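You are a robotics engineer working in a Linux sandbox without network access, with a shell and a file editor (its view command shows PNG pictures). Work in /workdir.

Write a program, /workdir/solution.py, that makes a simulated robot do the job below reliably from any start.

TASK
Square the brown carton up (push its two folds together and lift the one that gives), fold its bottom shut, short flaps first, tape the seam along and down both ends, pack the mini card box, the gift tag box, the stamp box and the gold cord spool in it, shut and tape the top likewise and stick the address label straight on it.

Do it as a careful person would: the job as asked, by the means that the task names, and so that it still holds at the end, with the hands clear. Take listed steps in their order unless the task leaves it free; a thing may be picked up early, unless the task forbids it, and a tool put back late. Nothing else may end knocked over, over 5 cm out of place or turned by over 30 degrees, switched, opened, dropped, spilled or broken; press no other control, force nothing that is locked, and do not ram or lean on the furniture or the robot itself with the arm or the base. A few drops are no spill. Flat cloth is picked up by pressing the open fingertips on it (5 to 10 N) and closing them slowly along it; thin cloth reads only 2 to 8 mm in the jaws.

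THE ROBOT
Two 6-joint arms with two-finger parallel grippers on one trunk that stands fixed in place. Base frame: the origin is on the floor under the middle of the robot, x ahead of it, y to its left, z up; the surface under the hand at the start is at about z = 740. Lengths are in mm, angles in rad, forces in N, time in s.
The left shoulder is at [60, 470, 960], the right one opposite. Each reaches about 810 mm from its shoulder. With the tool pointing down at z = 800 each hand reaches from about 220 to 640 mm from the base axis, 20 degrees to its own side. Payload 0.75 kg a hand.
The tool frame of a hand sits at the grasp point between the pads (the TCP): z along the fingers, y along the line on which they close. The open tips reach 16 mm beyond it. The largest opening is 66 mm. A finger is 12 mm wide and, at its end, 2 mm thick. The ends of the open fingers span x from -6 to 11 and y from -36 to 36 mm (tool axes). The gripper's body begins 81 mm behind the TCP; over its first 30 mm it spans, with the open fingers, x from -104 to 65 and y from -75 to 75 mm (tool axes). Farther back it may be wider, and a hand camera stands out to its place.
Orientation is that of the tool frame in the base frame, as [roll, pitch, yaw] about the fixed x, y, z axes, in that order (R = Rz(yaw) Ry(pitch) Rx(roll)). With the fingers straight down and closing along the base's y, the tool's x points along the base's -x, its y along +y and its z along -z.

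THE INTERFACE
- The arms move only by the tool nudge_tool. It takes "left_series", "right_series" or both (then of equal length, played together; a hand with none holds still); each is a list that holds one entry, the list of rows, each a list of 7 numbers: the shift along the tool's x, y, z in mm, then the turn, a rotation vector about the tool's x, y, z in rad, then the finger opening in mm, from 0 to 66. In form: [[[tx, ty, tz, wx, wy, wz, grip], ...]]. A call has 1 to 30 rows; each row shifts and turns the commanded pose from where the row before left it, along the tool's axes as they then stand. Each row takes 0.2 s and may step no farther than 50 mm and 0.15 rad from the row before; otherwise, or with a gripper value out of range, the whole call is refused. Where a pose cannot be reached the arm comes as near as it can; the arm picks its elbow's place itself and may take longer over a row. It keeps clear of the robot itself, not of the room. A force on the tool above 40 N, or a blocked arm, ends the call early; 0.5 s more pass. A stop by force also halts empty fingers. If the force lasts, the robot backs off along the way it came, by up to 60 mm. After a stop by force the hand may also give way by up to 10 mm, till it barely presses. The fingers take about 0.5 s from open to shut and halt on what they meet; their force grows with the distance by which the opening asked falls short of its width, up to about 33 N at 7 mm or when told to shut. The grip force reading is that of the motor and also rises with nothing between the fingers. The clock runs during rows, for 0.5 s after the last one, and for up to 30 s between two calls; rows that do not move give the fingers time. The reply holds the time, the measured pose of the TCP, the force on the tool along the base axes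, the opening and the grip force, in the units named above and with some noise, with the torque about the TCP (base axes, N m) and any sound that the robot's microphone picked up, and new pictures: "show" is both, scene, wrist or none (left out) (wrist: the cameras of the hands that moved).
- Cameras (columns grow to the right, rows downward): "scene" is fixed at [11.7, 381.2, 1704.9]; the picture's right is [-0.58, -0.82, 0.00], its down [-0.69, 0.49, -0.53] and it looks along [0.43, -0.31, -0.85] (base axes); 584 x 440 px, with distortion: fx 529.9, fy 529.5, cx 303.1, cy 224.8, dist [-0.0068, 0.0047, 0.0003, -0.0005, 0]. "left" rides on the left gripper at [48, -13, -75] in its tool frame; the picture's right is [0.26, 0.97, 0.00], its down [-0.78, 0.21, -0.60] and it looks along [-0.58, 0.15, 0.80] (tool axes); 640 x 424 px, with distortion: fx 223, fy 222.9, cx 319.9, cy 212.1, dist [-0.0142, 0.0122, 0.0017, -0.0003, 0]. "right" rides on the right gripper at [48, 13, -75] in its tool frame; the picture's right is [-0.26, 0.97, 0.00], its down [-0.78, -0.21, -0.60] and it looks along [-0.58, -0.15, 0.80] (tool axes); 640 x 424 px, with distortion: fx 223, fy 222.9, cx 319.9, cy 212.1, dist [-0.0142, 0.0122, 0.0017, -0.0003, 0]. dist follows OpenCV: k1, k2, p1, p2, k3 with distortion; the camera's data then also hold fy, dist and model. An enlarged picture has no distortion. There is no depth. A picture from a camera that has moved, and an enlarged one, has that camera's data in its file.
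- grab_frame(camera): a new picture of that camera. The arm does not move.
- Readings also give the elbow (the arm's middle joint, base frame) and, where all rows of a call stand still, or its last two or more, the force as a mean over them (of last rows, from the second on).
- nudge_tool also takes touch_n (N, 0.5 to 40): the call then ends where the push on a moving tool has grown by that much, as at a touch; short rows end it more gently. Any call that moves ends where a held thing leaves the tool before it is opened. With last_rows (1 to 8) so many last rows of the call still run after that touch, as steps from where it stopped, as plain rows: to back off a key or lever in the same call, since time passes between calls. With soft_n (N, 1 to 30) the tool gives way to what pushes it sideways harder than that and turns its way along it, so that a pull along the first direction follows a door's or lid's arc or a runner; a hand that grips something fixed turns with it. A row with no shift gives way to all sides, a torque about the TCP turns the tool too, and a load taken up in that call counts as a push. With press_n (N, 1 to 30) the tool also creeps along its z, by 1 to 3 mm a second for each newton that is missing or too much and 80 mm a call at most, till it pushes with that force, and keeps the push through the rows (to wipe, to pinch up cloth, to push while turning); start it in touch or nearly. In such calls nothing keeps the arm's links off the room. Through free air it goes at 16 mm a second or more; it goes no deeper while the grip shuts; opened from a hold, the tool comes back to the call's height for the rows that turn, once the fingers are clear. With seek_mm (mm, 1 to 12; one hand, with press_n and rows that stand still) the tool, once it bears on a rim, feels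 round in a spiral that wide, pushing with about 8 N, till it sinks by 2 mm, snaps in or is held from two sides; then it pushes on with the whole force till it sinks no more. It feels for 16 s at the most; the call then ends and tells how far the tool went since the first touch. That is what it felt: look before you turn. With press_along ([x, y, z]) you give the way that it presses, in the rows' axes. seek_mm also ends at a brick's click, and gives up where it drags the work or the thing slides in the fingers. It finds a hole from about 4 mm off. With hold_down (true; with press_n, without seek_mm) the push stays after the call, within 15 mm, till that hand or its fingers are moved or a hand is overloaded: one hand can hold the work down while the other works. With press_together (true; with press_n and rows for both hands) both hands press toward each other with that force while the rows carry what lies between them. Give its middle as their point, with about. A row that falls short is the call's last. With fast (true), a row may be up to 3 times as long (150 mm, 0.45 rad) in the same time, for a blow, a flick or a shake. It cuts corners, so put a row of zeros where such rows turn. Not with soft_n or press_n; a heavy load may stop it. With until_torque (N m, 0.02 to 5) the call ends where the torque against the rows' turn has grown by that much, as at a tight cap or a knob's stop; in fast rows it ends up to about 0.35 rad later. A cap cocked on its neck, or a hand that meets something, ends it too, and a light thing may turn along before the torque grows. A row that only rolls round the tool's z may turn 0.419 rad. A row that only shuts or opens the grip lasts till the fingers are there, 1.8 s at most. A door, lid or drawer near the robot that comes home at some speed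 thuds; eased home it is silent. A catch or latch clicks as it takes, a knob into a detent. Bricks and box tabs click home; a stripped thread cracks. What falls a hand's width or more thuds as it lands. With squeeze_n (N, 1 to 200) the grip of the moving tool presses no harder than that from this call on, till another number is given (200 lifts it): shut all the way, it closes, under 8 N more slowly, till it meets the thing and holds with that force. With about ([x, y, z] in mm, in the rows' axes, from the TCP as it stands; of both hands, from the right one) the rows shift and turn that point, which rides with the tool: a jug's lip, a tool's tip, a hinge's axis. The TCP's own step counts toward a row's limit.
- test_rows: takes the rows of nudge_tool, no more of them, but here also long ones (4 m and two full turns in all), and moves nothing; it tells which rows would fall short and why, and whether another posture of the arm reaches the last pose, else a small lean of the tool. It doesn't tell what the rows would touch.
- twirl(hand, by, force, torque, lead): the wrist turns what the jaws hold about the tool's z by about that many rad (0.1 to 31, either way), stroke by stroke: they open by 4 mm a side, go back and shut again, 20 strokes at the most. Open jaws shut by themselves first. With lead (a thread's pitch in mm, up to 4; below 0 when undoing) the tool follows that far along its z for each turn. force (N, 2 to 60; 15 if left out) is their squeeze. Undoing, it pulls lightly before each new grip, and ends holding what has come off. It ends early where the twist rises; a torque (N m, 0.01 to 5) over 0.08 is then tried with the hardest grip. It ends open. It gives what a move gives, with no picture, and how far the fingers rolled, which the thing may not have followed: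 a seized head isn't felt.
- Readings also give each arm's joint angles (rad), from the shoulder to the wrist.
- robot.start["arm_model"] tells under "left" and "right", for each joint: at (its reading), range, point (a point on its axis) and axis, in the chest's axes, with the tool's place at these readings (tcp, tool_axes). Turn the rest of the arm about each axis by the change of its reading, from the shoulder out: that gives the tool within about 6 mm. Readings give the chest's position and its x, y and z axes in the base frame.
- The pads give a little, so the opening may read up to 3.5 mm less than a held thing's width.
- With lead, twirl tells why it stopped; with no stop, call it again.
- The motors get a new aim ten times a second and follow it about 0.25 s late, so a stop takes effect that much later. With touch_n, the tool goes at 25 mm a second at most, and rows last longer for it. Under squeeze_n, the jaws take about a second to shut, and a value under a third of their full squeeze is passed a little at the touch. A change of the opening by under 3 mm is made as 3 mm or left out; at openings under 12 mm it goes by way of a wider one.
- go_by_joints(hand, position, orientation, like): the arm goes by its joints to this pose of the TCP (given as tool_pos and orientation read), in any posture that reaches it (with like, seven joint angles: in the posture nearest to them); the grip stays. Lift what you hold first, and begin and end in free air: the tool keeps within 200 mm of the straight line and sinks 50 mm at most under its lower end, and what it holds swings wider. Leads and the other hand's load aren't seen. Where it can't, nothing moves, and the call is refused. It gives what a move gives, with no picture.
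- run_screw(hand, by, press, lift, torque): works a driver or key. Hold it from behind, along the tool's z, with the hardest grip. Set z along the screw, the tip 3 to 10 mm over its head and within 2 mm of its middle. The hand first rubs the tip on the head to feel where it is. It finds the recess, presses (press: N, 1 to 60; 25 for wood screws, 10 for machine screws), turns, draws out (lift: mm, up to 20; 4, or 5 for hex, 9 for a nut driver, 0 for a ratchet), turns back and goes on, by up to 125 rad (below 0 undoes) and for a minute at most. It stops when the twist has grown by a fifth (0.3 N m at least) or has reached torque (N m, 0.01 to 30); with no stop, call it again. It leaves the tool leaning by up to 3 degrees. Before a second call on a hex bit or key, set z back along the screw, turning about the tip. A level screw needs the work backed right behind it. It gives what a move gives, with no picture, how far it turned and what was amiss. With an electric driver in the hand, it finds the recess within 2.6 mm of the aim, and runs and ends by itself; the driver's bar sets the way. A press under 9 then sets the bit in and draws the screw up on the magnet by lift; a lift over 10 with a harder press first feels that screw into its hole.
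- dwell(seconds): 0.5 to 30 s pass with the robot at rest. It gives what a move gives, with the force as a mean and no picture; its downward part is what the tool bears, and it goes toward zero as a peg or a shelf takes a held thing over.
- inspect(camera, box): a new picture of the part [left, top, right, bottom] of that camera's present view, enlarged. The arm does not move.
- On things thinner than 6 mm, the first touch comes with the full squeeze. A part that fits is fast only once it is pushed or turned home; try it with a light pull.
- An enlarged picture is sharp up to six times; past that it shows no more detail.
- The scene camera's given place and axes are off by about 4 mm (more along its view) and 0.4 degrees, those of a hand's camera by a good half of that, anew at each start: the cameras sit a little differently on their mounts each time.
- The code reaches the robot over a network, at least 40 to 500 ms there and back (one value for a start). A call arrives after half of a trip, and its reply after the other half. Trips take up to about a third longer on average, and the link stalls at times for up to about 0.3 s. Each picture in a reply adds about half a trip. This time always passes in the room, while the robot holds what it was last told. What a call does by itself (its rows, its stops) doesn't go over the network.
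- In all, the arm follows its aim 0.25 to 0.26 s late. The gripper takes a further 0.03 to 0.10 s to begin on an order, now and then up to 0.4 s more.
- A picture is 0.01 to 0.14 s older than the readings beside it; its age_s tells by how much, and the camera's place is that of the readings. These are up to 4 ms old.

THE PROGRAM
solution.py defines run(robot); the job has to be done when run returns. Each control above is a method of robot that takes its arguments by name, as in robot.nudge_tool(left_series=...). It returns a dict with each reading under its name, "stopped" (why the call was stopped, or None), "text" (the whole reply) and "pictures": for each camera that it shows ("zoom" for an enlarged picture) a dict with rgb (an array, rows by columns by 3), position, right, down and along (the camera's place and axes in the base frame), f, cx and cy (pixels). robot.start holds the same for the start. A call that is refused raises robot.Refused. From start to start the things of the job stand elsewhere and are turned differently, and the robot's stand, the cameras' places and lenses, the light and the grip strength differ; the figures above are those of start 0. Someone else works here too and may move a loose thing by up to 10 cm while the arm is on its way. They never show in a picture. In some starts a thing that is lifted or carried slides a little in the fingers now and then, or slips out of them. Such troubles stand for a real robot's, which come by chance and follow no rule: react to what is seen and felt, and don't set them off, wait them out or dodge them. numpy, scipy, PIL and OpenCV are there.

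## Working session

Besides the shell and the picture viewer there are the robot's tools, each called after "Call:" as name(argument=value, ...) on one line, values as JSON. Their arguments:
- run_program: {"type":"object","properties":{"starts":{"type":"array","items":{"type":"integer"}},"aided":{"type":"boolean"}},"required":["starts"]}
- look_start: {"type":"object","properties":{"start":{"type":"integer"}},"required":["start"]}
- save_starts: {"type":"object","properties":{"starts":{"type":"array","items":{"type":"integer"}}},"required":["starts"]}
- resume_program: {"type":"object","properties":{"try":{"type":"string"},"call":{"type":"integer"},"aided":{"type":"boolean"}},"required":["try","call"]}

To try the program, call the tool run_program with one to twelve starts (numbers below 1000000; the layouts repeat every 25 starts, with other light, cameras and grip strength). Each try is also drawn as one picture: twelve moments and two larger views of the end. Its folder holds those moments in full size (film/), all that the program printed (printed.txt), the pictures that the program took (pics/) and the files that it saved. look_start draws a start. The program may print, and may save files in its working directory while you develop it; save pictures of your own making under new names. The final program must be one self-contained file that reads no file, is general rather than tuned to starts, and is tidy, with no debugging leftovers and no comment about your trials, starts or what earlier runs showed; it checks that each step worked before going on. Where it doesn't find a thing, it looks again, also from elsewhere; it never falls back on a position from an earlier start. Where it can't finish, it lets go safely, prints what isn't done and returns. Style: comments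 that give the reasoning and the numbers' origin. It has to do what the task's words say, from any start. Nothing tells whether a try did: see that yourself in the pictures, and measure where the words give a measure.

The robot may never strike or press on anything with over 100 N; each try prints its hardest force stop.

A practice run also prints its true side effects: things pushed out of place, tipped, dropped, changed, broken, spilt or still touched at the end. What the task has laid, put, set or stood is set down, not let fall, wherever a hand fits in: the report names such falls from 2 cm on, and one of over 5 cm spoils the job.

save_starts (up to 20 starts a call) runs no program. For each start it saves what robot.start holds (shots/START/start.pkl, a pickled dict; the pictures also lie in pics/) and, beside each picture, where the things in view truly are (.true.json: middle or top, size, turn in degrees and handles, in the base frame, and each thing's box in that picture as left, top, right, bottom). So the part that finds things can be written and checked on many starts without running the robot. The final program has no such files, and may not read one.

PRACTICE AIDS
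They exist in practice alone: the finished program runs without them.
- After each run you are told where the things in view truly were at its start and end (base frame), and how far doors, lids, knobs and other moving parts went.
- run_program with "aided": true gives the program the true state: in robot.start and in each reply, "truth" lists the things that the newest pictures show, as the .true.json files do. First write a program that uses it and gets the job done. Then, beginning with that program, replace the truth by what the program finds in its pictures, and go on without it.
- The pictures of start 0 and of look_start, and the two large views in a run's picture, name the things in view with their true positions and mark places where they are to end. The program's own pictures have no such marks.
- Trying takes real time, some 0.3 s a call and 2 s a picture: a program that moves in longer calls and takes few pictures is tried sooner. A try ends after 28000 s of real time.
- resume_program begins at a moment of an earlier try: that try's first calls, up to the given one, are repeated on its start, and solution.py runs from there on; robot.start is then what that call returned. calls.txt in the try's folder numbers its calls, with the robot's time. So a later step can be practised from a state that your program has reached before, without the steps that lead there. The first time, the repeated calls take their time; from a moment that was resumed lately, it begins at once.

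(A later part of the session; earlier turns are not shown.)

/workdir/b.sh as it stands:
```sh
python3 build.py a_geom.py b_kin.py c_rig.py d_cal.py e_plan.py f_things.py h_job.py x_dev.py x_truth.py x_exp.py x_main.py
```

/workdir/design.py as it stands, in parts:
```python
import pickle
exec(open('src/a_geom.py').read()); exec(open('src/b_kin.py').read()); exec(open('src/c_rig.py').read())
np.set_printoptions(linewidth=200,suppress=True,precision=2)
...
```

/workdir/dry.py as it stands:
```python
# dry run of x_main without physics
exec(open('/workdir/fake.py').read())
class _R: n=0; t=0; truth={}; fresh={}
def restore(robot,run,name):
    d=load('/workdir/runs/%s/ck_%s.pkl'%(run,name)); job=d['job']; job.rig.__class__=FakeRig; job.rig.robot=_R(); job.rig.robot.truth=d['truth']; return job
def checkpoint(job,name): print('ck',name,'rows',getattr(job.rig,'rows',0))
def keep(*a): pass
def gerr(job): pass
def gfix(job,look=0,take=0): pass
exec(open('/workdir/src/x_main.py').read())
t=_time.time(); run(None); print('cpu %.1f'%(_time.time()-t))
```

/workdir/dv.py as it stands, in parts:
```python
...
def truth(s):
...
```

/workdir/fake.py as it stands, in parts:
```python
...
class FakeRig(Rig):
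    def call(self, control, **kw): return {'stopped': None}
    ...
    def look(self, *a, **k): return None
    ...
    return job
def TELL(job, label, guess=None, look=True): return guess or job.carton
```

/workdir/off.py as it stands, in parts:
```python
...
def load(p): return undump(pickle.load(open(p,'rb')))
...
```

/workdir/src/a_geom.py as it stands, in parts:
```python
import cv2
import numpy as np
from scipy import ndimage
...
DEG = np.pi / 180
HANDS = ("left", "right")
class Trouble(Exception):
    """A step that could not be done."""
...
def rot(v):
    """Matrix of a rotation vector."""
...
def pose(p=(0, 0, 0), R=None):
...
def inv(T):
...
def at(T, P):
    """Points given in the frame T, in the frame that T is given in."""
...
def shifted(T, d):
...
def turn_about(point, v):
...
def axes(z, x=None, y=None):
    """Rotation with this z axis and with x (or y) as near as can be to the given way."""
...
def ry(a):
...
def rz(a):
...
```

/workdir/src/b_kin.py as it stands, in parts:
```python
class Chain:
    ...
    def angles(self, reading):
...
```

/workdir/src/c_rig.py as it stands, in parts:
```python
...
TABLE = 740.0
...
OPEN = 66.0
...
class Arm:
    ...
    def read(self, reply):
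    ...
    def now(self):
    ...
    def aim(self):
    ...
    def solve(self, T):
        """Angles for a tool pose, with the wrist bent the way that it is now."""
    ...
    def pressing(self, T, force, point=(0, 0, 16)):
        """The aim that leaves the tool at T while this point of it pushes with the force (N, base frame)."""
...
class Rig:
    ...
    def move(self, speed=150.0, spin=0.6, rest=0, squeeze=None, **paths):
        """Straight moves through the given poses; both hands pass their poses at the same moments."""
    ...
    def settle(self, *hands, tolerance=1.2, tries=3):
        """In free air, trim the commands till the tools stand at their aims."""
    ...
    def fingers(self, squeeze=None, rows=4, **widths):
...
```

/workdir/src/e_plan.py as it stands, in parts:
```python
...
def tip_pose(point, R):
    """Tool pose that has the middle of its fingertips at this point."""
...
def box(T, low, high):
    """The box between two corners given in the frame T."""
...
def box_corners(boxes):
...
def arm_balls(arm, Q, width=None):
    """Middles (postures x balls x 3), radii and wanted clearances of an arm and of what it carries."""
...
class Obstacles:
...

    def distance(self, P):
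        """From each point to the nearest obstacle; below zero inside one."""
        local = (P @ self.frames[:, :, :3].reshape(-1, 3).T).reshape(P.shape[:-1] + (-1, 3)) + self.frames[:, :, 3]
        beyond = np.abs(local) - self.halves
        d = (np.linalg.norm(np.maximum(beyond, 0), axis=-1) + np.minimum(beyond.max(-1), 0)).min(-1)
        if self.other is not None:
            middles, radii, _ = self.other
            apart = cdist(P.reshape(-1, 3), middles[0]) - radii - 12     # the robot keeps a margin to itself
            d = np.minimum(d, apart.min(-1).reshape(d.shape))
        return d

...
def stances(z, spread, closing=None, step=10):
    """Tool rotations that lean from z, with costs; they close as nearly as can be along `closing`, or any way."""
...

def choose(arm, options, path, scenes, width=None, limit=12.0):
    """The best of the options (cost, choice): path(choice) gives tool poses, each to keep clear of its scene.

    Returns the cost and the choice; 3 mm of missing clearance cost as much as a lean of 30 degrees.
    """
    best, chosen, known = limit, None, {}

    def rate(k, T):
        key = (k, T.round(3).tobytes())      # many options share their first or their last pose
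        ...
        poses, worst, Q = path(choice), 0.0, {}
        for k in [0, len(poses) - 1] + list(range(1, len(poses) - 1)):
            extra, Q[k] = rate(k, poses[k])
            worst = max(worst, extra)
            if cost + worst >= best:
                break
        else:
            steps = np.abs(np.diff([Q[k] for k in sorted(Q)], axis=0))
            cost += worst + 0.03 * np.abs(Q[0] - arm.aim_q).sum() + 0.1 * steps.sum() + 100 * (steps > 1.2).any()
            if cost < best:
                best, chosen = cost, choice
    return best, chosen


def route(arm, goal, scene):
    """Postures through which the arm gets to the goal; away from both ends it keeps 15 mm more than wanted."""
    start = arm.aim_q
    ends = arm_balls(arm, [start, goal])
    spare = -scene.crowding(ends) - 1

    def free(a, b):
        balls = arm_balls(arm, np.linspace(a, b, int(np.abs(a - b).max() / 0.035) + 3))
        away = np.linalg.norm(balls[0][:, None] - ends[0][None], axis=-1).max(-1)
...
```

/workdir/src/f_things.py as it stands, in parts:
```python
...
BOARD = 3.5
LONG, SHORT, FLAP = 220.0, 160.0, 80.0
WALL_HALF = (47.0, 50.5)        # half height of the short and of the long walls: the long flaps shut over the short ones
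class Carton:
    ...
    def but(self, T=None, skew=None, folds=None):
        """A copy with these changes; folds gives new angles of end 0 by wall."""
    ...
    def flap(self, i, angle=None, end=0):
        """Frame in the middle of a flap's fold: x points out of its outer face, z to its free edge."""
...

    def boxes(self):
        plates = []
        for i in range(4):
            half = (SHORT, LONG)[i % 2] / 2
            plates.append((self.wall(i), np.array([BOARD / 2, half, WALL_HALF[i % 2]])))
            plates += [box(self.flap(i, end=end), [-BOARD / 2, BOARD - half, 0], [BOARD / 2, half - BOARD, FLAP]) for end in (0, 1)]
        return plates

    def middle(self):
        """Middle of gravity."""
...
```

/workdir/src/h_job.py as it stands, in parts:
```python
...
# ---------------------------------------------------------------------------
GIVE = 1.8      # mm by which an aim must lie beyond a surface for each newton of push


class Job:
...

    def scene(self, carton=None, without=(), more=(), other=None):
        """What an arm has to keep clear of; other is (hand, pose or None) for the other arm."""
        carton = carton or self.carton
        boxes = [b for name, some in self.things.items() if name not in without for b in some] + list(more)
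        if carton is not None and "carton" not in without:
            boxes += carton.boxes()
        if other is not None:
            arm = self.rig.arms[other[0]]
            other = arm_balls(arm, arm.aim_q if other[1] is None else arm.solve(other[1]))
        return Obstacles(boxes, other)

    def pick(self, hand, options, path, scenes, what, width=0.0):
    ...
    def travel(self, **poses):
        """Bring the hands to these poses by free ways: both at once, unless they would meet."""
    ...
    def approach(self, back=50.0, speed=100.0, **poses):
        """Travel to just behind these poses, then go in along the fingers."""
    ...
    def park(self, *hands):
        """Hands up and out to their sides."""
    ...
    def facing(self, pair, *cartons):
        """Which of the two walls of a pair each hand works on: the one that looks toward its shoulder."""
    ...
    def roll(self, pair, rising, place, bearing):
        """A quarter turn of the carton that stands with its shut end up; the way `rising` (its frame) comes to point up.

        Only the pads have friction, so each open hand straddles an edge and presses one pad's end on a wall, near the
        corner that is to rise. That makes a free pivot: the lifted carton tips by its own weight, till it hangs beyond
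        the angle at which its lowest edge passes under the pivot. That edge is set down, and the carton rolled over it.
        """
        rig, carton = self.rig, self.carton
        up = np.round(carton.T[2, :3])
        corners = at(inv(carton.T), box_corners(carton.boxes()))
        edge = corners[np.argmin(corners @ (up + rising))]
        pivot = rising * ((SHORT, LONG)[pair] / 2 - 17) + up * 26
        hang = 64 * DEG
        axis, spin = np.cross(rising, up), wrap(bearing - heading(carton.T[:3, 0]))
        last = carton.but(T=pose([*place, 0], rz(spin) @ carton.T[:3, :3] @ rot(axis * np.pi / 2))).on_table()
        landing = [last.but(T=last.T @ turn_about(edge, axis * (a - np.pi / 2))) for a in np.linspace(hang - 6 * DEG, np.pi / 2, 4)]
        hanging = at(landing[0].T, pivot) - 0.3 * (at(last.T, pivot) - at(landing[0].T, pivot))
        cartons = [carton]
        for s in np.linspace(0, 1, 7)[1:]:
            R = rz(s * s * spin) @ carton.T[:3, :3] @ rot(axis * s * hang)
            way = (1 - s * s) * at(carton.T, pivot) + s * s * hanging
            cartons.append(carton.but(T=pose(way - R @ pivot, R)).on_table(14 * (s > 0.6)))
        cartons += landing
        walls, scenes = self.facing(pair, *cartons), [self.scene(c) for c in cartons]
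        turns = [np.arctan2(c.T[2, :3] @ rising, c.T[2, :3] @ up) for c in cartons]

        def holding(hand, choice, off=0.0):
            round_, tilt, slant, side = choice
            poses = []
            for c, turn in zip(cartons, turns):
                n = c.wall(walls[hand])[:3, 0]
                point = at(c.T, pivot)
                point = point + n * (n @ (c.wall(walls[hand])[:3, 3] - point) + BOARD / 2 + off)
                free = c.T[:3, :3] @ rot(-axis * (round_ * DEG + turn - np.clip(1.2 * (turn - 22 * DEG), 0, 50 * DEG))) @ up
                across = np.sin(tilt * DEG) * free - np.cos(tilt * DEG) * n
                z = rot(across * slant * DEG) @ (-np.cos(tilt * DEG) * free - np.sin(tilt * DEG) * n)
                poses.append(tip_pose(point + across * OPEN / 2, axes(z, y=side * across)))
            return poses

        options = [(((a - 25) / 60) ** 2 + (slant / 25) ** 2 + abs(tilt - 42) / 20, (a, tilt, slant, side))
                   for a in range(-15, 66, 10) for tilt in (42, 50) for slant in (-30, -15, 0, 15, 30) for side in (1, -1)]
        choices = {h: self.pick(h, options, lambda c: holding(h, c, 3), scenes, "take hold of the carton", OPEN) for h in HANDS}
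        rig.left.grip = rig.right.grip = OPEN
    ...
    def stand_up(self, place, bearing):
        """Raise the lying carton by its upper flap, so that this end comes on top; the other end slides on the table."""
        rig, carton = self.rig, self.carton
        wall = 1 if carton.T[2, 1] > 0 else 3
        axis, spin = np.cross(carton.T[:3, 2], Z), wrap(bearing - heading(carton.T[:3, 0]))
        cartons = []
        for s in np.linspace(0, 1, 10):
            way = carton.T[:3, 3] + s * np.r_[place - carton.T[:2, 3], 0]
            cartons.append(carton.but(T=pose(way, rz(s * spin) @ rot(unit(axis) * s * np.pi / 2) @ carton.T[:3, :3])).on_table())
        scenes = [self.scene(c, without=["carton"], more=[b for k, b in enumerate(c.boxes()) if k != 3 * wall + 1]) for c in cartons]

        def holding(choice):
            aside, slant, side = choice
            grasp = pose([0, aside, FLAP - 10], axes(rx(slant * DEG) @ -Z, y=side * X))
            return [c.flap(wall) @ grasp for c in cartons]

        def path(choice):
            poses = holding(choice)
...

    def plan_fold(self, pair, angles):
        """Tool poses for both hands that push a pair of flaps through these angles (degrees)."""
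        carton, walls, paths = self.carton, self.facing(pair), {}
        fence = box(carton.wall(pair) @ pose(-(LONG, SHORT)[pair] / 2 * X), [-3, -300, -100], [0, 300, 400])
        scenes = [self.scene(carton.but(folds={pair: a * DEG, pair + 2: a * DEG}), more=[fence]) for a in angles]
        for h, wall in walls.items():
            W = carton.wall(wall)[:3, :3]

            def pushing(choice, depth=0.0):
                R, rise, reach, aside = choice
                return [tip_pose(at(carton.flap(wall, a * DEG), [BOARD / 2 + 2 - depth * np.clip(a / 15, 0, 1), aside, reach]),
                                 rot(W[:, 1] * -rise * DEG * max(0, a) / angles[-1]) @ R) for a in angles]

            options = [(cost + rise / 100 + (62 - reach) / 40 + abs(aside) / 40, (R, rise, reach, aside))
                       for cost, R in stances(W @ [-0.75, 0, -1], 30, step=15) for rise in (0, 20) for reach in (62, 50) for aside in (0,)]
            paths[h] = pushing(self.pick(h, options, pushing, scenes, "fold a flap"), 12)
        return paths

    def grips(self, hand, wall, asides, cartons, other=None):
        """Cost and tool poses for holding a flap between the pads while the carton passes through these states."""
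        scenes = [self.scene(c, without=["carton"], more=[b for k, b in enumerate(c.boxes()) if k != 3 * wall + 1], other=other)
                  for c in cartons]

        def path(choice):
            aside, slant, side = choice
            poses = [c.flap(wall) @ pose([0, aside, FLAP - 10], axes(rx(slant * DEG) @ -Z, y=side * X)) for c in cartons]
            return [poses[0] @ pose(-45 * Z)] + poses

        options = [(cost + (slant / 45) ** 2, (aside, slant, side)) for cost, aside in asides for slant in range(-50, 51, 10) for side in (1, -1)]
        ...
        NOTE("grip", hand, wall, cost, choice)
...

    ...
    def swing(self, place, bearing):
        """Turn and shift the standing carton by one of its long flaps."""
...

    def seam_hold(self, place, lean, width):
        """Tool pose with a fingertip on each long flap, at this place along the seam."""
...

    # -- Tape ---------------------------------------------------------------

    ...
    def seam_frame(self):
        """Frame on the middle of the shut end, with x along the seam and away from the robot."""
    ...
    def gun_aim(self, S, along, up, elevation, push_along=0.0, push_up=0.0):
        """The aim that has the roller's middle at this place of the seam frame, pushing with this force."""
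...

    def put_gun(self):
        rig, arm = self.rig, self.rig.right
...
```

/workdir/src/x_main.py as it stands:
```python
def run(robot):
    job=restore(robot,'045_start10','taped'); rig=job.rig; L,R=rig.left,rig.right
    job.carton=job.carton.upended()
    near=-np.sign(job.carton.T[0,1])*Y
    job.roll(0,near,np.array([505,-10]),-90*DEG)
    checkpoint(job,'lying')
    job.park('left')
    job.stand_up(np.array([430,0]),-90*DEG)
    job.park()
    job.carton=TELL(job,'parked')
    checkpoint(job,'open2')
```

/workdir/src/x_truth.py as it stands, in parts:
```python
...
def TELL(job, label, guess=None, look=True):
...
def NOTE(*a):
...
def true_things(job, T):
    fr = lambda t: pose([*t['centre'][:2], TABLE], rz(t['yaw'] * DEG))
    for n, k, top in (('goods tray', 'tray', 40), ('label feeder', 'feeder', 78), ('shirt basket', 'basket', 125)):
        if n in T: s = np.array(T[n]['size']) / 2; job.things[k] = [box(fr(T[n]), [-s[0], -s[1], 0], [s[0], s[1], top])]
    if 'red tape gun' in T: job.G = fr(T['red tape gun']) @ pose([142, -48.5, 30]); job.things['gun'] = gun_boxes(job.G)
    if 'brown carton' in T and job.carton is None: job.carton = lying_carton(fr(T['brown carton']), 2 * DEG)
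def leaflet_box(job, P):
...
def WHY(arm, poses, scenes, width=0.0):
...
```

View /workdir/v/m.png

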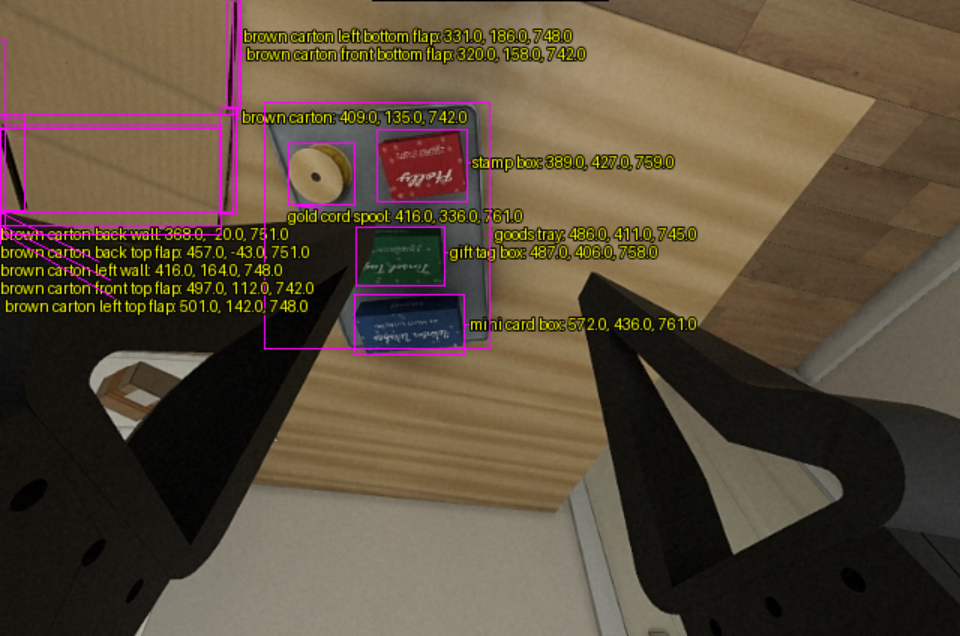

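```bash
cd /workdir && python3 - <<'E'
s=open('src/h_job.py').read()
a=s.index("    def plan_fold(self"); b=s.index("    def grips(self")
new='''    def bend(self, pair, angles):
        """Push two opposite flaps through these angles (degrees) with the shut fingertips, which stay on them.

        The two pushes cancel, so the carton stays where it is.
        """
        rig, carton, paths = self.rig, self.carton, {}
        inward = np.sign(angles[-1] - angles[0])
        walls = self.facing(pair)
        fence = box(carton.wall(pair) @ pose(-(LONG, SHORT)[pair] / 2 * X), [-3, -300, -100], [0, 300, 400])
        scenes = [self.scene(carton.but(folds={pair: a * DEG, pair + 2: a * DEG}), more=[fence]) for a in angles]
        for h, wall in walls.items():
            W = carton.wall(wall)[:3, :3]

            def pushing(choice):
                R, rise, reach = choice
                return [tip_pose(at(carton.flap(wall, a * DEG), [inward * (BOARD / 2 + 2), 0, reach]),
                                 rot(W[:, 1] * -rise * DEG * (a - angles[0]) / (angles[-1] - angles[0])) @ R) for a in angles]

            steep = W @ [-np.tan((38 - min(0, angles[0]) / 2 if inward > 0 else -15) * DEG), 0, -1]
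            options = [(cost + abs(rise) / 100 + (64 - reach) / 40, (R, rise, reach)) for cost, R in stances(steep, 30, step=15)
                       for rise in ((0, 20, 35) if inward > 0 else (0, -20)) for reach in (64, 52)]
            choice = self.pick(h, options, pushing, scenes, "fold a flap")
            start = carton.folds[0, wall] / DEG
            forces = [inward * FLAP_SPRING[pair] * np.clip(inward * (a - start), 0, 100) ** 0.5 / choice[2] for a in angles]
            paths[h] = [rig.arms[h].pressing(T, -force * carton.flap(wall, a * DEG)[:3, 0]) for T, a, force in zip(pushing(choice), angles, forces)]
            rig.arms[h].grip = 0
        self.approach(**{h: p[0] for h, p in paths.items()})
        for k in range(1, len(angles)):
            rig.move(speed=50, rest=1, **{h: p[k] for h, p in paths.items()})
            TELL(self, "a%d" % angles[k])
        rig.call("dwell", seconds=4)
        self.carton = TELL(self, "held")
        return paths

    def crease(self, pair, angles):
        """Bend two flaps and let them go; they spring back by about four tenths."""
        paths = self.bend(pair, angles)
        self.rig.move(speed=70, **{h: [p[-3], shifted(p[-3] @ pose(-25 * Z), 45 * Z)] for h, p in paths.items()})
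        self.carton = TELL(self, "creased")

'''
s=s[:a]+new+s[b:]
s+='''
    # -- Goods --------------------------------------------------------------

    def pack(self, name):
        """Set one of the goods down in its corner of the carton."""
        rig, arm, carton = self.rig, self.rig.left, self.carton
        size, (along, aside) = np.array(GOODS[name][0], float), GOODS[name][1]
        G = self.goods[name]
        near = np.sign(carton.T[:3, 0] @ (arm.chain.shoulder - carton.T[:3, 3]))
        slot = carton.T @ pose([near * along, aside, BOARD - WALL_HALF[0]], rz(np.pi * (near * along < 0)))
        outward = np.sign(near * along * aside)

        def carrying(choice):
            spin, offset, lean, tilt = choice
            grip = tip_pose([offset, 0, size[2] - 15], axes(ry(-lean * DEG) @ -Z, x=X))
            take = G @ pose(R=rz(spin * DEG)) @ grip
            # The hand's rail is nearly as wide as the carton, so the hand leans till the rail is in the middle.
            put = slot @ pose(4 * Z) @ turn_about([0, -outward * size[1] / 2, 0], outward * tilt * DEG * X) @ grip
            return [take, take @ pose(-60 * Z)] + [shifted(put, up * Z) for up in (190, 120, 80, 40, 0)]

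        spins = range(0, 360, 30) if size[0] == size[1] else (0, 180)
        options = [(abs(offset) / 25 + lean / 60 + abs(tilt - 14) / 10, (spin, offset, lean, tilt)) for spin in spins
                   for offset in ((0,) if size[0] == size[1] else (-14, 0, 14)) for lean in (0, 8, 16, 24) for tilt in (10, 14, 18, 22)]
        width = min(OPEN, size[1] + 14)
        scene = self.scene(without=[name, "tray"])
        cost, choice = choose(arm, options, carrying, scene, width, steady=False)
        NOTE("pack", name, cost, choice); WHY(arm, carrying(choice), scene, width)
        take, over, above, *_, put = carrying(choice)
        arm.grip = OPEN
        self.travel(left=over)
        rig.move(left=take @ pose(-25 * Z), rest=1)
        rig.settle("left")
        rig.move(left=take, speed=60, rest=1)
        rig.fingers(left=0, squeeze=10, rows=6)
        GOOD(self, name, "gripped")
        del self.things[name]
        rig.move(left=shifted(take, 70 * Z), speed=100)
        held = inv(take) @ G
        arm.grip, arm.carried = 0, np.c_[at(held, good_balls(size)[:, :3]), good_balls(size)[:, 3:]]
        self.travel(left=above)
        rig.settle("left")
        GOOD(self, name, "above")
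        rig.move(left=shifted(put, 25 * Z), speed=110, rest=1)
        rig.settle("left", tries=1)
        rig.move(left=put, speed=50, rest=1)
        GOOD(self, name, "down")
        rig.fingers(left=width)
        arm.carried = None
        rig.move(left=[shifted(put, 30 * Z), above], speed=120)
        GOOD(self, name, "left")
        self.carton = TELL(self, "packed")
'''
s=s.replace("GIVE = 1.8      # mm by which an aim must lie beyond a surface for each newton of push\n","FLAP_SPRING = (42.0, 58.0)      # N mm that a short and a long flap's fold take, for the root of each degree of a slow push\n")
open('src/h_job.py','w').write(s)
s=open('src/e_plan.py').read()
s=s.replace("def choose(arm, options, path, scenes, width=None, limit=12.0):","def choose(arm, options, path, scenes, width=None, limit=12.0, steady=True):")
s=s.replace("100 * (steps > 1.2).any()","100 * (steady and (steps > 1.2).any())")
open('src/e_plan.py','w').write(s)
s=open('src/f_things.py').read()
s+='''

# Size of each of the goods, and its place on the carton's floor: toward the left arm, and across.
GOODS = {"mini card box": ((120, 56, 34), (32, 38)), "gift tag box": ((104, 54, 28), (42, -38)),
         "stamp box": ((70, 48, 30), (-58, -38)), "gold cord spool": ((46, 46, 34), (-66, 38))}


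def good_boxes(name, G):
    size = np.array(GOODS[name][0], float)
    return [box(G, -size / 2 * [1, 1, 0], size * [0.5, 0.5, 1])]


def good_balls(size):
    """As hand_balls, in the frame on the middle of a good's foot."""
    r = size[2] / 2
    return np.array([(x * (size[0] / 2 - r + 3), y * (size[1] / 2 - r + 3), r, r, 4) for x in (-1, 0, 1) for y in (-1, 1)])
'''
open('src/f_things.py','w').write(s)
s=open('src/x_truth.py').read()
s=s.replace("('goods tray', 'tray', 40)","('goods tray', 'tray', 10)")
s=s.replace("    if 'brown carton' in T and job","""    job.goods = getattr(job, 'goods', {})
    for n in GOODS:
        if n in T: job.goods[n] = shifted(fr(T[n]), (T[n]['foot_top_z'][0] - TABLE) * Z); job.things[n] = good_boxes(n, job.goods[n])
    if 'brown carton' in T and job""")
s+='''def GOOD(job, name, label):
    rig = job.rig; rig.look('left'); t = rig.robot.fresh.get(name); a = rig.left
    print('   ', label, t and (t['centre'], 'in carton', np.round(at(inv(job.carton.T), t['centre'])), t['yaw'], t['tilt'], t['foot_top_z']), 'd', np.round(a.now[:3, 3] - a.aim[:3, 3]), 'w', a.width)
'''
open('src/x_truth.py','w').write(s)
open('src/x_main.py','w').write('''def run(robot):
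    job=restore(robot,'049_start10','open2'); rig=job.rig; L,R=rig.left,rig.right
    true_things(job,rig.robot.truth)
    job.swing(np.array([395,55]),-90*DEG)
    job.crease(1,[10,0,-15,-30,-45])
    job.park('right')
    checkpoint(job,'flared')
    for n in GOODS: job.pack(n)
    job.park('left'); rig.look('scene',box_corners(job.carton.boxes()))
    checkpoint(job,'packed')
''')
E
echo "def GOOD(*a): pass" >> fake.py; sh b.sh; python3 dry.py | grep -v pads
```

```text
   grip left 1 1.28 (20,-40,-1)
   grip left 3 0.28 (0,10,-1)
   grip right 1 1.20 (-20,40,1)
   grip right 3 0.32 (0,-10,1)Traceback (most recent call last):
  File "/workdir/dry.py", line 11, in <module>
    t=_time.time(); run(None); print('cpu %.1f'%(_time.time()-t))
                    ~~~^^^^^^
  File "<string>", line 5, in run
  File "/workdir/src/h_job.py", line 261, in crease
    paths = self.bend(pair, angles)
  File "/workdir/src/h_job.py", line 246, in bend
    choice = self.pick(h, options, pushing, scenes, "fold a flap")
  File "/workdir/src/h_job.py", line 31, in pick
    raise Trouble("the %s hand has no room to %s" % (hand, what))
Trouble: the left hand has no room to fold a flap
```

```bash
cd /workdir && python3 - <<'E'
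s=open('src/e_plan.py').read()
s=s.replace('''    def distance(self, P):''','''    def beside(self, other):
        both = copy.copy(self)
        both.other = other
        return both

    def distance(self, P):''')
s=s.replace('''def route(arm, goal, scene):''','''def choose_both(arms, options, path, scenes, width=None, limit=12.0):
    """As choose, for two arms that move together: options by hand and path(hand, choice). Each has first pick once."""
    best, chosen = 2 * limit, None
    for first, second in (HANDS, HANDS[::-1]):
        cost, choice = choose(arms[first], options[first], lambda c: path(first, c), scenes, width, min(limit, best))
        if choice is None:
            break
        shared = [scene.beside(arm_balls(arms[first], arms[first].solve(T), width)) for scene, T in zip(scenes, path(first, choice))]
        more, other = choose(arms[second], options[second], lambda c: path(second, c), shared, width, min(limit, best - cost))
        if other is not None:
            best, chosen = cost + more, {first: choice, second: other}
    return best, chosen


def route(arm, goal, scene):''')
open('src/e_plan.py','w').write(s)
s=open('src/a_geom.py').read()
s=s.replace("import cv2\n","import copy\n\nimport cv2\n")
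open('src/a_geom.py','w').write(s)
s=open('src/h_job.py').read()
a=s.index("        rig, carton, paths = self.rig, self.carton, {}\n        inward"); b=s.index("        self.approach(**{h: p[0] for h, p in paths.items()})")
new='''        rig, carton = self.rig, self.carton
        inward = np.sign(angles[-1] - angles[0])
        scenes = [self.scene(carton.but(folds={pair: a * DEG, pair + 2: a * DEG})) for a in angles]

        def pushing(_, choice):
            wall, R, rise, reach = choice
            return [tip_pose(at(carton.flap(wall, a * DEG), [inward * (BOARD / 2 + 2 + 4 * (a == angles[0])), 0, reach]),
                             rot(carton.wall(wall)[:3, 1] * -rise * DEG * (a - angles[0]) / (angles[-1] - angles[0])) @ R) for a in angles]

        def ways(wall):
            steep = carton.wall(wall)[:3, :3] @ [-np.tan((38 - min(0, angles[0]) / 2 if inward > 0 else -15) * DEG), 0, -1]
            return [(cost + abs(rise) / 100 + (64 - reach) / 40, (wall, R, rise, reach)) for cost, R in stances(steep, 30, step=15)
                    for rise in ((0, 20, 35) if inward > 0 else (0, -20)) for reach in (64, 52)]

        wall = self.facing(pair)["left"]
        sides = [wall] + [(wall + 2) % 4] * int(abs(carton.wall(wall)[1, 0]) < 0.3)
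        cost, choices = min((choose_both(rig.arms, {"left": ways(w), "right": ways((w + 2) % 4)}, pushing, scenes, 0.0) for w in sides),
                            key=lambda plan: plan[0])
        if choices is None:
            raise Trouble("the hands have no room to fold two flaps")
        NOTE("bend", cost, *choices.values())
        paths = {}
        for h, choice in choices.items():
            wall, start = choice[0], carton.folds[0, choice[0]] / DEG
            forces = [inward * FLAP_SPRING[pair] * np.clip(inward * (a - start), 0, 100) ** 0.5 / choice[3] for a in angles]
            paths[h] = [rig.arms[h].pressing(T, -force * carton.flap(wall, a * DEG)[:3, 0]) for T, a, force in zip(pushing(h, choice), angles, forces)]
            rig.arms[h].grip = 0
'''
s=s[:a]+new+s[b:]
open('src/h_job.py','w').write(s)
s=open('fake.py').read()
s=s.replace("def TELL(job, label, guess=None, look=True): return guess or job.carton","def TELL(job, label, guess=None, look=True): return guess or job.carton")
open('fake.py','w').write(s)
s=open('src/h_job.py').read()
s=s.replace('''        self.carton = TELL(self, "held")
        return paths''','''        self.carton = TELL(self, "held", carton.but(folds={wall: angles[-1] * DEG for wall in (pair, pair + 2)}))
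        return paths''')
s=s.replace('''        self.carton = TELL(self, "creased")

''','''        self.carton = TELL(self, "creased", self.carton.but(folds={wall: 0.585 * angles[-1] * DEG for wall in (pair, pair + 2)}))

''')
open('src/h_job.py','w').write(s)
E
sh b.sh; python3 dry.py | grep -v pads
```

```text
   grip left 1 1.28 (20,-40,-1)
   grip left 3 0.28 (0,10,-1)
   grip right 1 1.20 (-20,40,1)
   grip right 3 0.32 (0,-10,1)
   bend 5.21 (3,z[-0.34  0.48 -0.8 ] y[-0.94 -0.17  0.3 ],0,64) (1,z[ 0.06 -0.47 -0.88] y[-0.95  0.23 -0.19],0,64)
ck flared rows 197
   pack mini card box 1.16 (180,-14,0,14)
   pack gift tag box 1.73 (0,0,8,18)
       #2 short -74 ball[ 5 36 7] at[399 100 961] strain 0.4[-48 43 42 -8 113 42]
   pack stamp box 1.69 (0,0,16,14)
       #6 short 2 ball[-15 44 -50] at[333 30 841] strain 0.0[ -50 51 64 -24 63 -131]
   pack gold cord spool 2.45 (120,0,24,14)
       #5 short 4 ball[ -98 -9 -132] at[414 139 911] strain 0.0[ -51 41 77 -9 35 -132]
       #6 short 4 ball[ -98 -9 -132] at[414 139 871] strain 0.0[ -51 45 78 -10 31 -131]
ck packed rows 728
cpu 5.1
```

```bash
cd /workdir && python3 - <<'E'
s=open('src/h_job.py').read()
s=s.replace('''        NOTE("bend", cost, *choices.values())
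''','''        NOTE("bend", cost, choices["left"], choices["right"])
        for h in HANDS: WHY(rig.arms[h], pushing(h, choices[h]), scenes)
''')
open('src/h_job.py','w').write(s)
E
sh b.sh; python3 dry.py | grep -A8 bend; python3 - <<'E'
exec(open('/workdir/off.py').read())
j=load('runs/049_start10/ck_open2.pkl')['job']; print(j.carton.T.round(2))
E
```

```text
   bend 5.21 (1,z[ 0.06 -0.47 -0.88] y[-0.95  0.23 -0.19],0,64) (3,z[-0.34  0.48 -0.8 ] y[-0.94 -0.17  0.3 ],0,64)
       #0 short 6 ball[-6 -4 0] at[463 64 916] strain 0.0[ -39 32 74 -24 54 -102]
       #1 short 6 ball[ 0 -4 0] at[476 59 921] strain 0.0[ -38 35 70 -23 57 -102]
       #2 short 4 ball[-6 -4 0] at[495 64 917] strain 0.0[ -37 38 65 -23 59 -102]
       #0 short 2 ball[ 8 6 -9] at[335 38 922] strain 0.0[ 51 44 56 37 72 -54]
       #1 short 3 ball[ 8 6 -9] at[320 38 925] strain 0.0[ 52 42 60 37 70 -54]
ck flared rows 197
   pack mini card box 1.16 (180,-14,0,14)
   pack gift tag box 1.73 (0,0,8,18)
[[ -0.01   1.     0.   430.37]
 [ -1.    -0.01  -0.    -5.  ]
 [ -0.    -0.     1.   792.2 ]
 [  0.     0.     0.     1.  ]]
```

```bash
cd /workdir && python3 - <<'E'
s=open('src/f_things.py').read()
s=s.replace('''    def boxes(self):
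        plates = []''','''    def boxes(self, stubs=()):
        """Walls and flaps; of the flaps of end 0 that are named in stubs, which a hand works on, only the inner half."""
        plates = []''')
s=s.replace("[BOARD / 2, half - BOARD, FLAP]) for end in (0, 1)]","[BOARD / 2, half - BOARD, FLAP / (1 + (end == 0 and i in stubs))])\n                       for end in (0, 1)]")
open('src/f_things.py','w').write(s)
s=open('src/h_job.py').read()
s=s.replace("def scene(self, carton=None, without=(), more=(), other=None):","def scene(self, carton=None, without=(), more=(), other=None, stubs=()):")
s=s.replace("boxes += carton.boxes()","boxes += carton.boxes(stubs)")
s=s.replace("pair + 2: a * DEG})) for a in angles]\n\n        def pushing(_","pair + 2: a * DEG}), stubs=(pair, pair + 2)) for a in angles]\n\n        def pushing(_")
s=s.replace('''scenes = [self.scene(c, without=["carton"], more=[b for k, b in enumerate(c.boxes()) if k != 3 * wall + 1]) for c in cartons]''','''scenes = [self.scene(c, stubs=[wall]) for c in cartons]''')
s=s.replace('''scenes = [self.scene(c, without=["carton"], more=[b for k, b in enumerate(c.boxes()) if k != 3 * wall + 1], other=other)
                  for c in cartons]''','''scenes = [self.scene(c, stubs=[wall], other=other) for c in cartons]''')
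s=s.replace("2 + 4 * (a == angles[0]))","2 + 8 * (a == angles[0]))")
open('src/h_job.py','w').write(s)
E
sh b.sh; python3 dry.py | grep -A3 bend
```

```text
   bend 3.29 (3,z[-0.11 -0.48 -0.87] y[-0.06 -0.87  0.49],0,64) (1,z[ 0.38  0.47 -0.79] y[-0.89  0.41 -0.19],0,64)
ck flared rows 156
   pack mini card box 1.16 (180,-14,0,14)
   pack gift tag box 1.73 (0,0,8,18)
```

Call:
resume_program(try="049_start10", call=290, aided=true)

```text
start 10: the program ran to its end; ended at 687 s after 109 calls; force stops 0; side effects: none; picture: runs/050_start10/film.png
truly, at the start (base frame, mm): brown carton middle [498.0, 40.0, 742.0], turned -90.0 degrees; mini card box middle [588.0, 295.0, 761.0], turned -88.0 degrees; brown carton inside top [453.0, 40.0, 823.0], turned -90.0 degrees; gift tag box middle [498.0, 290.0, 758.0], turned -93.0 degrees; stamp box middle [410.0, 338.0, 759.0], turned -86.0 degrees; gold cord spool middle [410.0, 243.0, 761.0], turned 90.0 degrees; address label middle [447.0, -495.0, 815.0], turned -90.0 degrees; goods tray middle [498.0, 295.0, 745.0], turned -90.0 degrees; brown carton back bottom flap middle [407.0, -120.0, 751.0], turned to 0.0 degrees (shut 90.0, open 0.0); brown carton right bottom flap middle [411.0, -150.0, 745.0], turned to -0.0 degrees (shut 90.0, open 0.0); brown carton front bottom flap middle [407.0, 40.0, 742.0], turned to 0.0 degrees (shut 90.0, open 0.0); brown carton left bottom flap middle [411.0, 70.0, 748.0], turned to 0.0 degrees (shut 90.0, open 0.0); brown carton back wall middle [498.0, -120.0, 751.0], turned to 178.0 degrees (shut 90.0, open 0.0); brown carton right wall middle [498.0, -150.0, 745.0], turned to 2.0 degrees (shut 90.0, open 0.0); brown carton left wall middle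 [498.0, 70.0, 748.0], turned to 2.0 degrees (shut 90.0, open 0.0); brown carton back top flap middle [589.0, -120.0, 751.0], turned to 0.0 degrees (shut 90.0, open 0.0)
truly, at the end (base frame, mm): brown carton middle [475.0, 46.0, 792.0], turned -91.0 degrees; mini card box middle [430.0, 83.0, 764.0], turned -92.0 degrees; brown carton inside top [393.0, 48.0, 748.0], turned -91.0 degrees; gift tag box middle [355.0, 93.0, 761.0], turned 87.0 degrees; stamp box middle [353.0, -4.0, 762.0], turned -90.0 degrees; gold cord spool middle [428.0, -15.0, 764.0], turned 149.0 degrees; address label middle [447.0, -495.0, 815.0], turned -90.0 degrees; label feeder middle [473.0, -495.0, 777.0], turned -90.0 degrees; brown carton left top flap middle [396.0, 163.0, 880.0], turned to -0.0 degrees (shut 90.0, open 0.0); red tape gun middle [512.0, -335.0, 769.0], turned 8.0 degrees; goods tray middle [498.0, 295.0, 745.0], turned -90.0 degrees; brown carton left wall middle [396.0, 163.0, 792.0], turned to 92.2 degrees (shut 90.0, open 0.0)
truly, parts that move: brown carton back bottom flap turns from 90 (shut) to 0 (open) degrees: 0 at the start, 0 to 90.3 on the way, 90.2 at the end; brown carton right bottom flap turns from 90 (shut) to 0 (open) degrees: -0 at the start, -0 to 90 on the way, 89.9 at the end; brown carton front bottom flap turns from 90 (shut) to 0 (open) degrees: 0 at the start, 0 to 90.3 on the way, 90.2 at the end; brown carton left bottom flap turns from 90 (shut) to 0 (open) degrees: 0 at the start, 0 to 90 on the way, 89.9 at the end; brown carton back wall turns from 90 (shut) to 0 (open) degrees: 178 at the start, 87.8 to 178 on the way, 87.8 at the end; brown carton right wall turns from 90 (shut) to 0 (open) degrees: 2 at the start, 2 to 92.2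 on the way, 92.2 at the end; brown carton left wall turns from 90 (shut) to 0 (open) degrees: 2 at the start, 2 to 92.2 on the way, 92.2 at the end; brown carton back top flap turns from 90 (shut) to 0 (open) degrees: 0 at the start, -44.6 to 1.2 on the way, -23.3 at the end
, -92.0, 0, [747.0, 781.0]) d [ 2. -1. -2.] w 66.0
packed [334] K[392 52 792] hd -91 up[0 0 57] skew 88 F0[0,-21,0,-23] F1[90,90,90,90] |l d[2 -1 -2] w66 |r d[0 -1 3] w0
   pack gift tag box 1.78 (0,0,8,18)
       #2 short -74 ball[ 5 36 7] at[397 97 962] strain 0.5[-48 43 42 -8 113 42]
    gripped ([495.0, 290.0, 758.0], 'in carton', array([-240.,   98.,  -34.]), -94.0, 0, [744.0, 772.0]) d [-3. -1. -2.] w 53.2
    above ([357.0, 94.0, 963.0], 'in carton', array([-41., -36., 171.]), 88.0, 18, [941.0, 984.0]) d [ 0.  0. -4.] w 53.2
    down ([358.0, 93.0, 777.0], 'in carton', array([-40., -35., -15.]), 88.0, 18, [755.0, 800.0]) d [-0.  0.  0.] w 53.2
    left ([355.0, 93.0, 761.0], 'in carton', array([-40., -38., -31.]), 87.0, 0, [747.0, 775.0]) d [ 0. -1.  3.] w 66.0
packed [356] K[394 52 792] hd -91 up[0 0 57] skew 88 F0[0,-21,0,-23] F1[?,?,90,90] |l d[0 -1 3] w66 |r d[0 -1 3] w0
   pack stamp box 1.70 (0,0,16,14)
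       #6 short 2 ball[-15 44 -50] at[331 28 841] strain 0.0[ -50 52 63 -23 64 -131]
    gripped ([409.0, 338.0, 759.0], 'in carton', array([-287.,    9.,  -34.]), -86.0, 0, [744.0, 774.0]) d [-1. -1. -1.] w 47.2
    above ([354.0, -3.0, 963.0], 'in carton', array([ 55., -38., 171.]), -92.0, 14, [942.0, 984.0]) d [ 0.  1. -3.] w 47.2
    down ([356.0, -5.0, 776.0], 'in carton', array([ 57., -36., -16.]), -92.0, 14, [755.0, 797.0]) d [ 1. -0.  1.] w 47.2
    left ([353.0, -4.0, 762.0], 'in carton', array([ 56., -39., -30.]), -90.0, 0, [747.0, 777.0]) d [-0. -1. -4.] w 62.4
packed [375] K[393 51 792] hd -91 up[0 0 57] skew 88 F0[0,-21,0,-23] F1[90,90,90,90] |l d[0 -1 -4] w62 |r d[0 -1 3] w0
   pack gold cord spool 2.47 (120,0,24,14)
       #5 short 4 ball[ -98 -9 -132] at[414 135 912] strain 0.0[ -51 41 76 -9 36 -131]
       #6 short 4 ball[ -98 -9 -132] at[414 135 872] strain 0.0[ -51 45 77 -11 31 -129]
    gripped ([409.0, 243.0, 761.0], 'in carton', array([-192.,   11.,  -31.]), 90.0, 0, [744.0, 778.0]) d [-1. -0.  1.] w 44.8
    above ([422.0, -15.0, 971.0], 'in carton', array([ 66.,  30., 179.]), 146.0, 14, [947.0, 995.0]) d [-0. -2.  5.] w 44.8
    down ([423.0, -15.0, 775.0], 'in carton', array([ 66.,  31., -17.]), 146.0, 14, [751.0, 799.0]) d [-0. -1. -0.] w 44.8
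    left ([428.0, -15.0, 764.0], 'in carton', array([ 66.,  36., -28.]), 149.0, 0, [747.0, 781.0]) d [ 3. -1.  0.] w 59.6
packed [397] K[393 51 792] hd -91 up[0 0 57] skew 88 F0[0,-21,0,-23] F1[90,90,?,?] |l d[3 -1 0] w60 |r d[0 -1 3] w0
== checkpoint packed at call 399, t=686.8
```

```bash
cd /workdir && cut -c1-190 runs/050_start10/printed.txt | head -40
```

```text
   grip left 1 1.28 (20,-40,-1)
   grip left 3 0.28 (0,10,-1)
   grip right 1 1.20 (-20,40,1)
   grip right 3 0.32 (0,-10,1)
swung [297] K[393 49 792] hd -91 up[0 0 57] skew 88 F0[0,1,0,1] F1[?,90,90,90] |l d[2 -1 1] w36 |r d[2 -1 -2] w36
   bend 2.66 (3,z[-0.11 -0.48 -0.87] y[-0.06 -0.87  0.49],0,64) (1,z[ 0.39  0.46 -0.79] y[-0.89  0.42 -0.19],0,64)
a0 [301] K[389 52 792] hd -90 up[0 0 57] skew 88 F0[0,-1,0,-2] F1[?,90,90,?] |l d[4 1 -1] w0 |r d[-2 2 4] w0
a-15 [303] K[389 54 792] hd -89 up[0 0 57] skew 88 F0[0,-12,0,-13] F1[?,90,90,?] |l d[13 3 1] w0 |r d[-14 14 5] w0
a-30 [305] K[388 56 792] hd -89 up[0 0 57] skew 88 F0[0,-24,0,-25] F1[?,90,90,?] |l d[17 4 5] w0 |r d[-19 20 10] w0
a-45 [307] K[389 56 792] hd -89 up[0 0 57] skew 88 F0[0,-39,0,-44] F1[?,90,?,90] |l d[13 1 8] w0 |r d[-18 21 17] w0
held [309] K[389 56 792] hd -89 up[0 0 57] skew 88 F0[0,-40,0,-45] F1[?,90,?,90] |l d[11 1 8] w0 |r d[-17 20 15] w0
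creased [311] K[392 52 792] hd -91 up[0 0 57] skew 88 F0[0,-21,0,-23] F1[?,90,90,?] |l d[0 0 0] w0 |r d[0 0 0] w0
== checkpoint flared at call 312, t=553.1
   pack mini card box 1.17 (180,-14,0,14)
    gripped ([586.0, 295.0, 761.0], 'in carton', array([-247.,  189.,  -32.]), -89.0, 0, [744.0, 778.0]) d [-2.  2.  2.] w 55.6
    above ([424.0, 84.0, 963.0], 'in carton', array([-33.,  32., 171.]), -93.0, 14, [939.0, 986.0]) d [ 0.  0. -3.] w 55.6
    down ([426.0, 83.0, 777.0], 'in carton', array([-32.,  34., -15.]), -92.0, 14, [753.0, 801.0]) d [1. 0. 2.] w 55.6
    left ([429.0, 83.0, 764.0], 'in carton', array([-32.,  37., -28.]), -92.0, 0, [747.0, 781.0]) d [ 2. -1. -2.] w 66.0
packed [334] K[392 52 792] hd -91 up[0 0 57] skew 88 F0[0,-21,0,-23] F1[90,90,90,90] |l d[2 -1 -2] w66 |r d[0 -1 3] w0
   pack gift tag box 1.78 (0,0,8,18)
       #2 short -74 ball[ 5 36 7] at[397 97 962] strain 0.5[-48 43 42 -8 113 42]
    gripped ([495.0, 290.0, 758.0], 'in carton', array([-240.,   98.,  -34.]), -94.0, 0, [744.0, 772.0]) d [-3. -1. -2.] w 53.2
    above ([357.0, 94.0, 963.0], 'in carton', array([-41., -36., 171.]), 88.0, 18, [941.0, 984.0]) d [ 0.  0. -4.] w 53.2
    down ([358.0, 93.0, 777.0], 'in carton', array([-40., -35., -15.]), 88.0, 18, [755.0, 800.0]) d [-0.  0.  0.] w 53.2
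    left ([355.0, 93.0, 761.0], 'in carton', array([-40., -38., -31.]), 87.0, 0, [747.0, 775.0]) d [ 0. -1.  3.] w 66.0
packed [356] K[394 52 792] hd -91 up[0 0 57] skew 88 F0[0,-21,0,-23] F1[?,?,90,90] |l d[0 -1 3] w66 |r d[0 -1 3] w0
   pack stamp box 1.70 (0,0,16,14)
       #6 short 2 ball[-15 44 -50] at[331 28 841] strain 0.0[ -50 52 63 -23 64 -131]
    gripped ([409.0, 338.0, 759.0], 'in carton', array([-287.,    9.,  -34.]), -86.0, 0, [744.0, 774.0]) d [-1. -1. -1.] w 47.2
    above ([354.0, -3.0, 963.0], 'in carton', array([ 55., -38., 171.]), -92.0, 14, [942.0, 984.0]) d [ 0.  1. -3.] w 47.2
    down ([356.0, -5.0, 776.0], 'in carton', array([ 57., -36., -16.]), -92.0, 14, [755.0, 797.0]) d [ 1. -0.  1.] w 47.2
    left ([353.0, -4.0, 762.0], 'in carton', array([ 56., -39., -30.]), -90.0, 0, [747.0, 777.0]) d [-0. -1. -4.] w 62.4
packed [375] K[393 51 792] hd -91 up[0 0 57] skew 88 F0[0,-21,0,-23] F1[90,90,90,90] |l d[0 -1 -4] w62 |r d[0 -1 3] w0
   pack gold cord spool 2.47 (120,0,24,14)
       #5 short 4 ball[ -98 -9 -132] at[414 135 912] strain 0.0[ -51 41 76 -9 36 -131]
       #6 short 4 ball[ -98 -9 -132] at[414 135 872] strain 0.0[ -51 45 77 -11 31 -129]
    gripped ([409.0, 243.0, 761.0], 'in carton', array([-192.,   11.,  -31.]), 90.0, 0, [744.0, 778.0]) d [-1. -0.  1.] w 44.8
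    above ([422.0, -15.0, 971.0], 'in carton', array([ 66.,  30., 179.]), 146.0, 14, [947.0, 995.0]) d [-0. -2.  5.] w 44.8
    down ([423.0, -15.0, 775.0], 'in carton', array([ 66.,  31., -17.]), 146.0, 14, [751.0, 799.0]) d [-0. -1. -0.] w 44.8
    left ([428.0, -15.0, 764.0], 'in carton', array([ 66.,  36., -28.]), 149.0, 0, [747.0, 781.0]) d [ 3. -1.  0.] w 59.6
```

```bash
cd /workdir
sed -n '/^def run/,$p' runs/042_start10/solution.py | head -20; python3 - <<'E'
s=open('/workdir/src/h_job.py').read()
a=s.index("    def seam_hold(self"); b=s.index("    # -- Tape")
new='''    def shut_long(self):
        """Fold both long flaps down, and leave the left hand holding them with a fingertip on each."""
        rig, left, right = self.rig, self.rig.left, self.rig.right
        first = self.carton.folds[0, [1, 3]].min() / DEG - 8
        self.bend(1, [first] + [a for a in (-12, 8, 25, 45, 65, 80, 92) if a > first + 10])
        S = self.seam_frame()
        along, across = S[:3, 0], S[:3, 1]
        hold = min((tip_pose(at(S, [-40, 0, 1]), axes(S[:3, :3] @ [np.sin(40 * DEG), 0, -np.cos(40 * DEG)], y=s * across)) for s in (1, -1)),
                   key=lambda T: abs(left.solve(T)[5]))
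        # With the flap down, the right fingertip need only press straight down.
        tip = shifted(right.now, 50 * along)
        rig.move(right=right.pressing(tip, -9 * Z), speed=60)
        rig.move(left=shifted(left.now, 70 * Z + 50 * across), speed=80)
        TELL(self, "left off")
        left.grip = 36
        rig.move(left=shifted(hold, 60 * Z + 35 * across), speed=100)
        rig.move(left=[shifted(hold, 30 * Z + 15 * across), left.pressing(hold, -16 * Z)], speed=60, rest=2)
        rig.move(right=right.now @ pose(-80 * Z), speed=80, rest=1)
        self.carton = TELL(self, "fork")

'''
s=s[:a]+new+s[b:]
a=s.index("    def put_gun(self")
new='''    def tape(self):
        rig, left = self.rig, self.rig.left
        S = self.seam_frame()

        def go(*stops, speed=40):
            rig.move(right=[self.gun_aim(S, *stop) for stop in stops], speed=speed, rest=1)
            if TRACE: TELL(self, str(stops[-1])); gfix(self, False, False)

        self.travel(right=self.gun_aim(S, 160, 40, 102))
        for _ in range(2):
            rig.move(right=self.gun_aim(S, 145, 25, 102), rest=1)
            rig.settle("right")
            gfix(self, True)
        checkpoint(self, "hover")
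        rig.move(right=self.gun_aim(S, 145, -45, 108), rest=1)
        rig.settle("right")
        go((125, -45, 108, -4), (125, -45, 108, -5.5))
        go((125, -8, 108, -5.5))
        go((125, 0, 105, -2.5), (124, 10, 102, -1.5), (118, 19, 102, -0.5), (102, 19, 100))
        go((100, 12, 100, 0, -7), (20, 12, 95, 0, -7))
        rig.move(left=[left.now @ pose(-15 * Z), shifted(left.now @ pose(-30 * Z), S[:3, :3] @ [-10, 70, 30])], speed=80, rest=1)
        left.grip = 0
        R = self.pick("left", stances(S[:3, :3] @ [0, -1, -1], 20), lambda R: [tip_pose(at(S, [30, 55, 2]), R)],
                      self.scene(without=["carton"], other=("right", None)), "hold the carton")
        hold = tip_pose(at(S, [30, 55, 2]), R)
        rig.move(left=[hold @ pose(-50 * Z), shifted(hold, 10 * Z), left.pressing(hold, -14 * Z)], speed=100, rest=1)
        go((-40, 12, 80, 0, -7), (-108, 12, 50, 0, -7), speed=60)
        go((-122, 12, 45, 0, -5), (-145, 10, 35), (-145, -10, 30), (-138, -38, 30))
        go((-125, -38, 30, 2.5), (-125, -38, 30, 5))
        go((-125, -52, 30, 5))
        go((-125, -52, 45, 5), (-128, -52, 60, 5))
        go((-170, -50, 55), (-170, 60, 60))
        rig.move(left=[hold, hold @ pose(-60 * Z)], speed=60)
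        self.carton = TELL(self, "taped")

'''
s=s[:a]+new+s[a:]
s=s.replace("put = slot @ pose(4 * Z) @ turn_about","put = slot @ turn_about")
open('/workdir/src/h_job.py','w').write(s)
open('/workdir/src/x_truth.py','a').write("TRACE = True\n")
open('/workdir/src/x_main.py','w').write('''def run(robot):
    job=restore(robot,'050_start10','packed'); rig=job.rig; L,R=rig.left,rig.right
    true_things(job,{k:v for k,v in rig.robot.truth.items() if k not in GOODS})
    job.crease(0,[-10,10,35,60,90,110,122,133])
    checkpoint(job,'short2')
    job.park()
    job.swing(np.array([420,-60]),-32*DEG)
    checkpoint(job,'swung2')
    job.shut_long()
    checkpoint(job,'held2')
''')
E
sh b.sh; python3 dry.py
```

```text
def run(robot):
    job=restore(robot,'037_start10','held'); rig=job.rig; L,R=rig.left,rig.right
    job.take_gun()
    job.carton=TELL(job,'start'); S=job.seam_frame()
    def go(*w,speed=40,look=True):
        rig.move(right=[job.gun_aim(S,*p) for p in w],speed=speed,rest=1)
        a,b=arm_balls(L,L.q),arm_balls(R,R.q,22); d=(cdist(a[0][0],b[0][0])-a[1][:,None]-b[1]).min()
        TELL(job,'%s gap %.0f'%(w[-1],d)); gfix(job,False,False)
    zoom=lambda s: rig.look('scene',[at(S,[s,0,-20])+d for d in (-60,60)])
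    lz=lambda: rig.look('left',[at(S,[113,0,25])+d for d in (-45,45)])
    job.travel(right=job.gun_aim(S,150,35,102))
    for k in range(2):
        rig.move(right=job.gun_aim(S,145,25,102),rest=1); rig.settle('right'); gfix(job,True); lz()
    checkpoint(job,'hover')
    rig.move(right=job.gun_aim(S,145,-48,102),rest=1); rig.settle('right')
    go((125,-48,102,-3))
    go((125,-20,102,-3),(125,-3,102,-3))
    go((124,8,102,-2),(118,18,102,-1),(100,18,100)); lz()
    go((95,12,100,0,-5))
    go((20,12,95,0,-6)); zoom(90); lz()
   bend 1.53 (2,z[-0.15 -0.48 -0.86] y[-0.78  0.59 -0.2 ],20,64) (0,z[ 0.2   0.5  -0.84] y[-0.78  0.6   0.17],20,64)
ck short2 rows 92
   grip left 1 1.96 (20,-40,1)
   grip left 3 12.00 None
   grip right 1 12.00 None
   grip right 3 0.67 (0,0,1)
ck swung2 rows 190
   bend 0.95 (1,z[-0.2  -0.66 -0.72] y[ 0.3   0.66 -0.69],0,64) (3,z[ 0.18  0.75 -0.64] y[-0.55  0.61  0.56],0,64)
ck held2 rows 334
cpu 2.1
```

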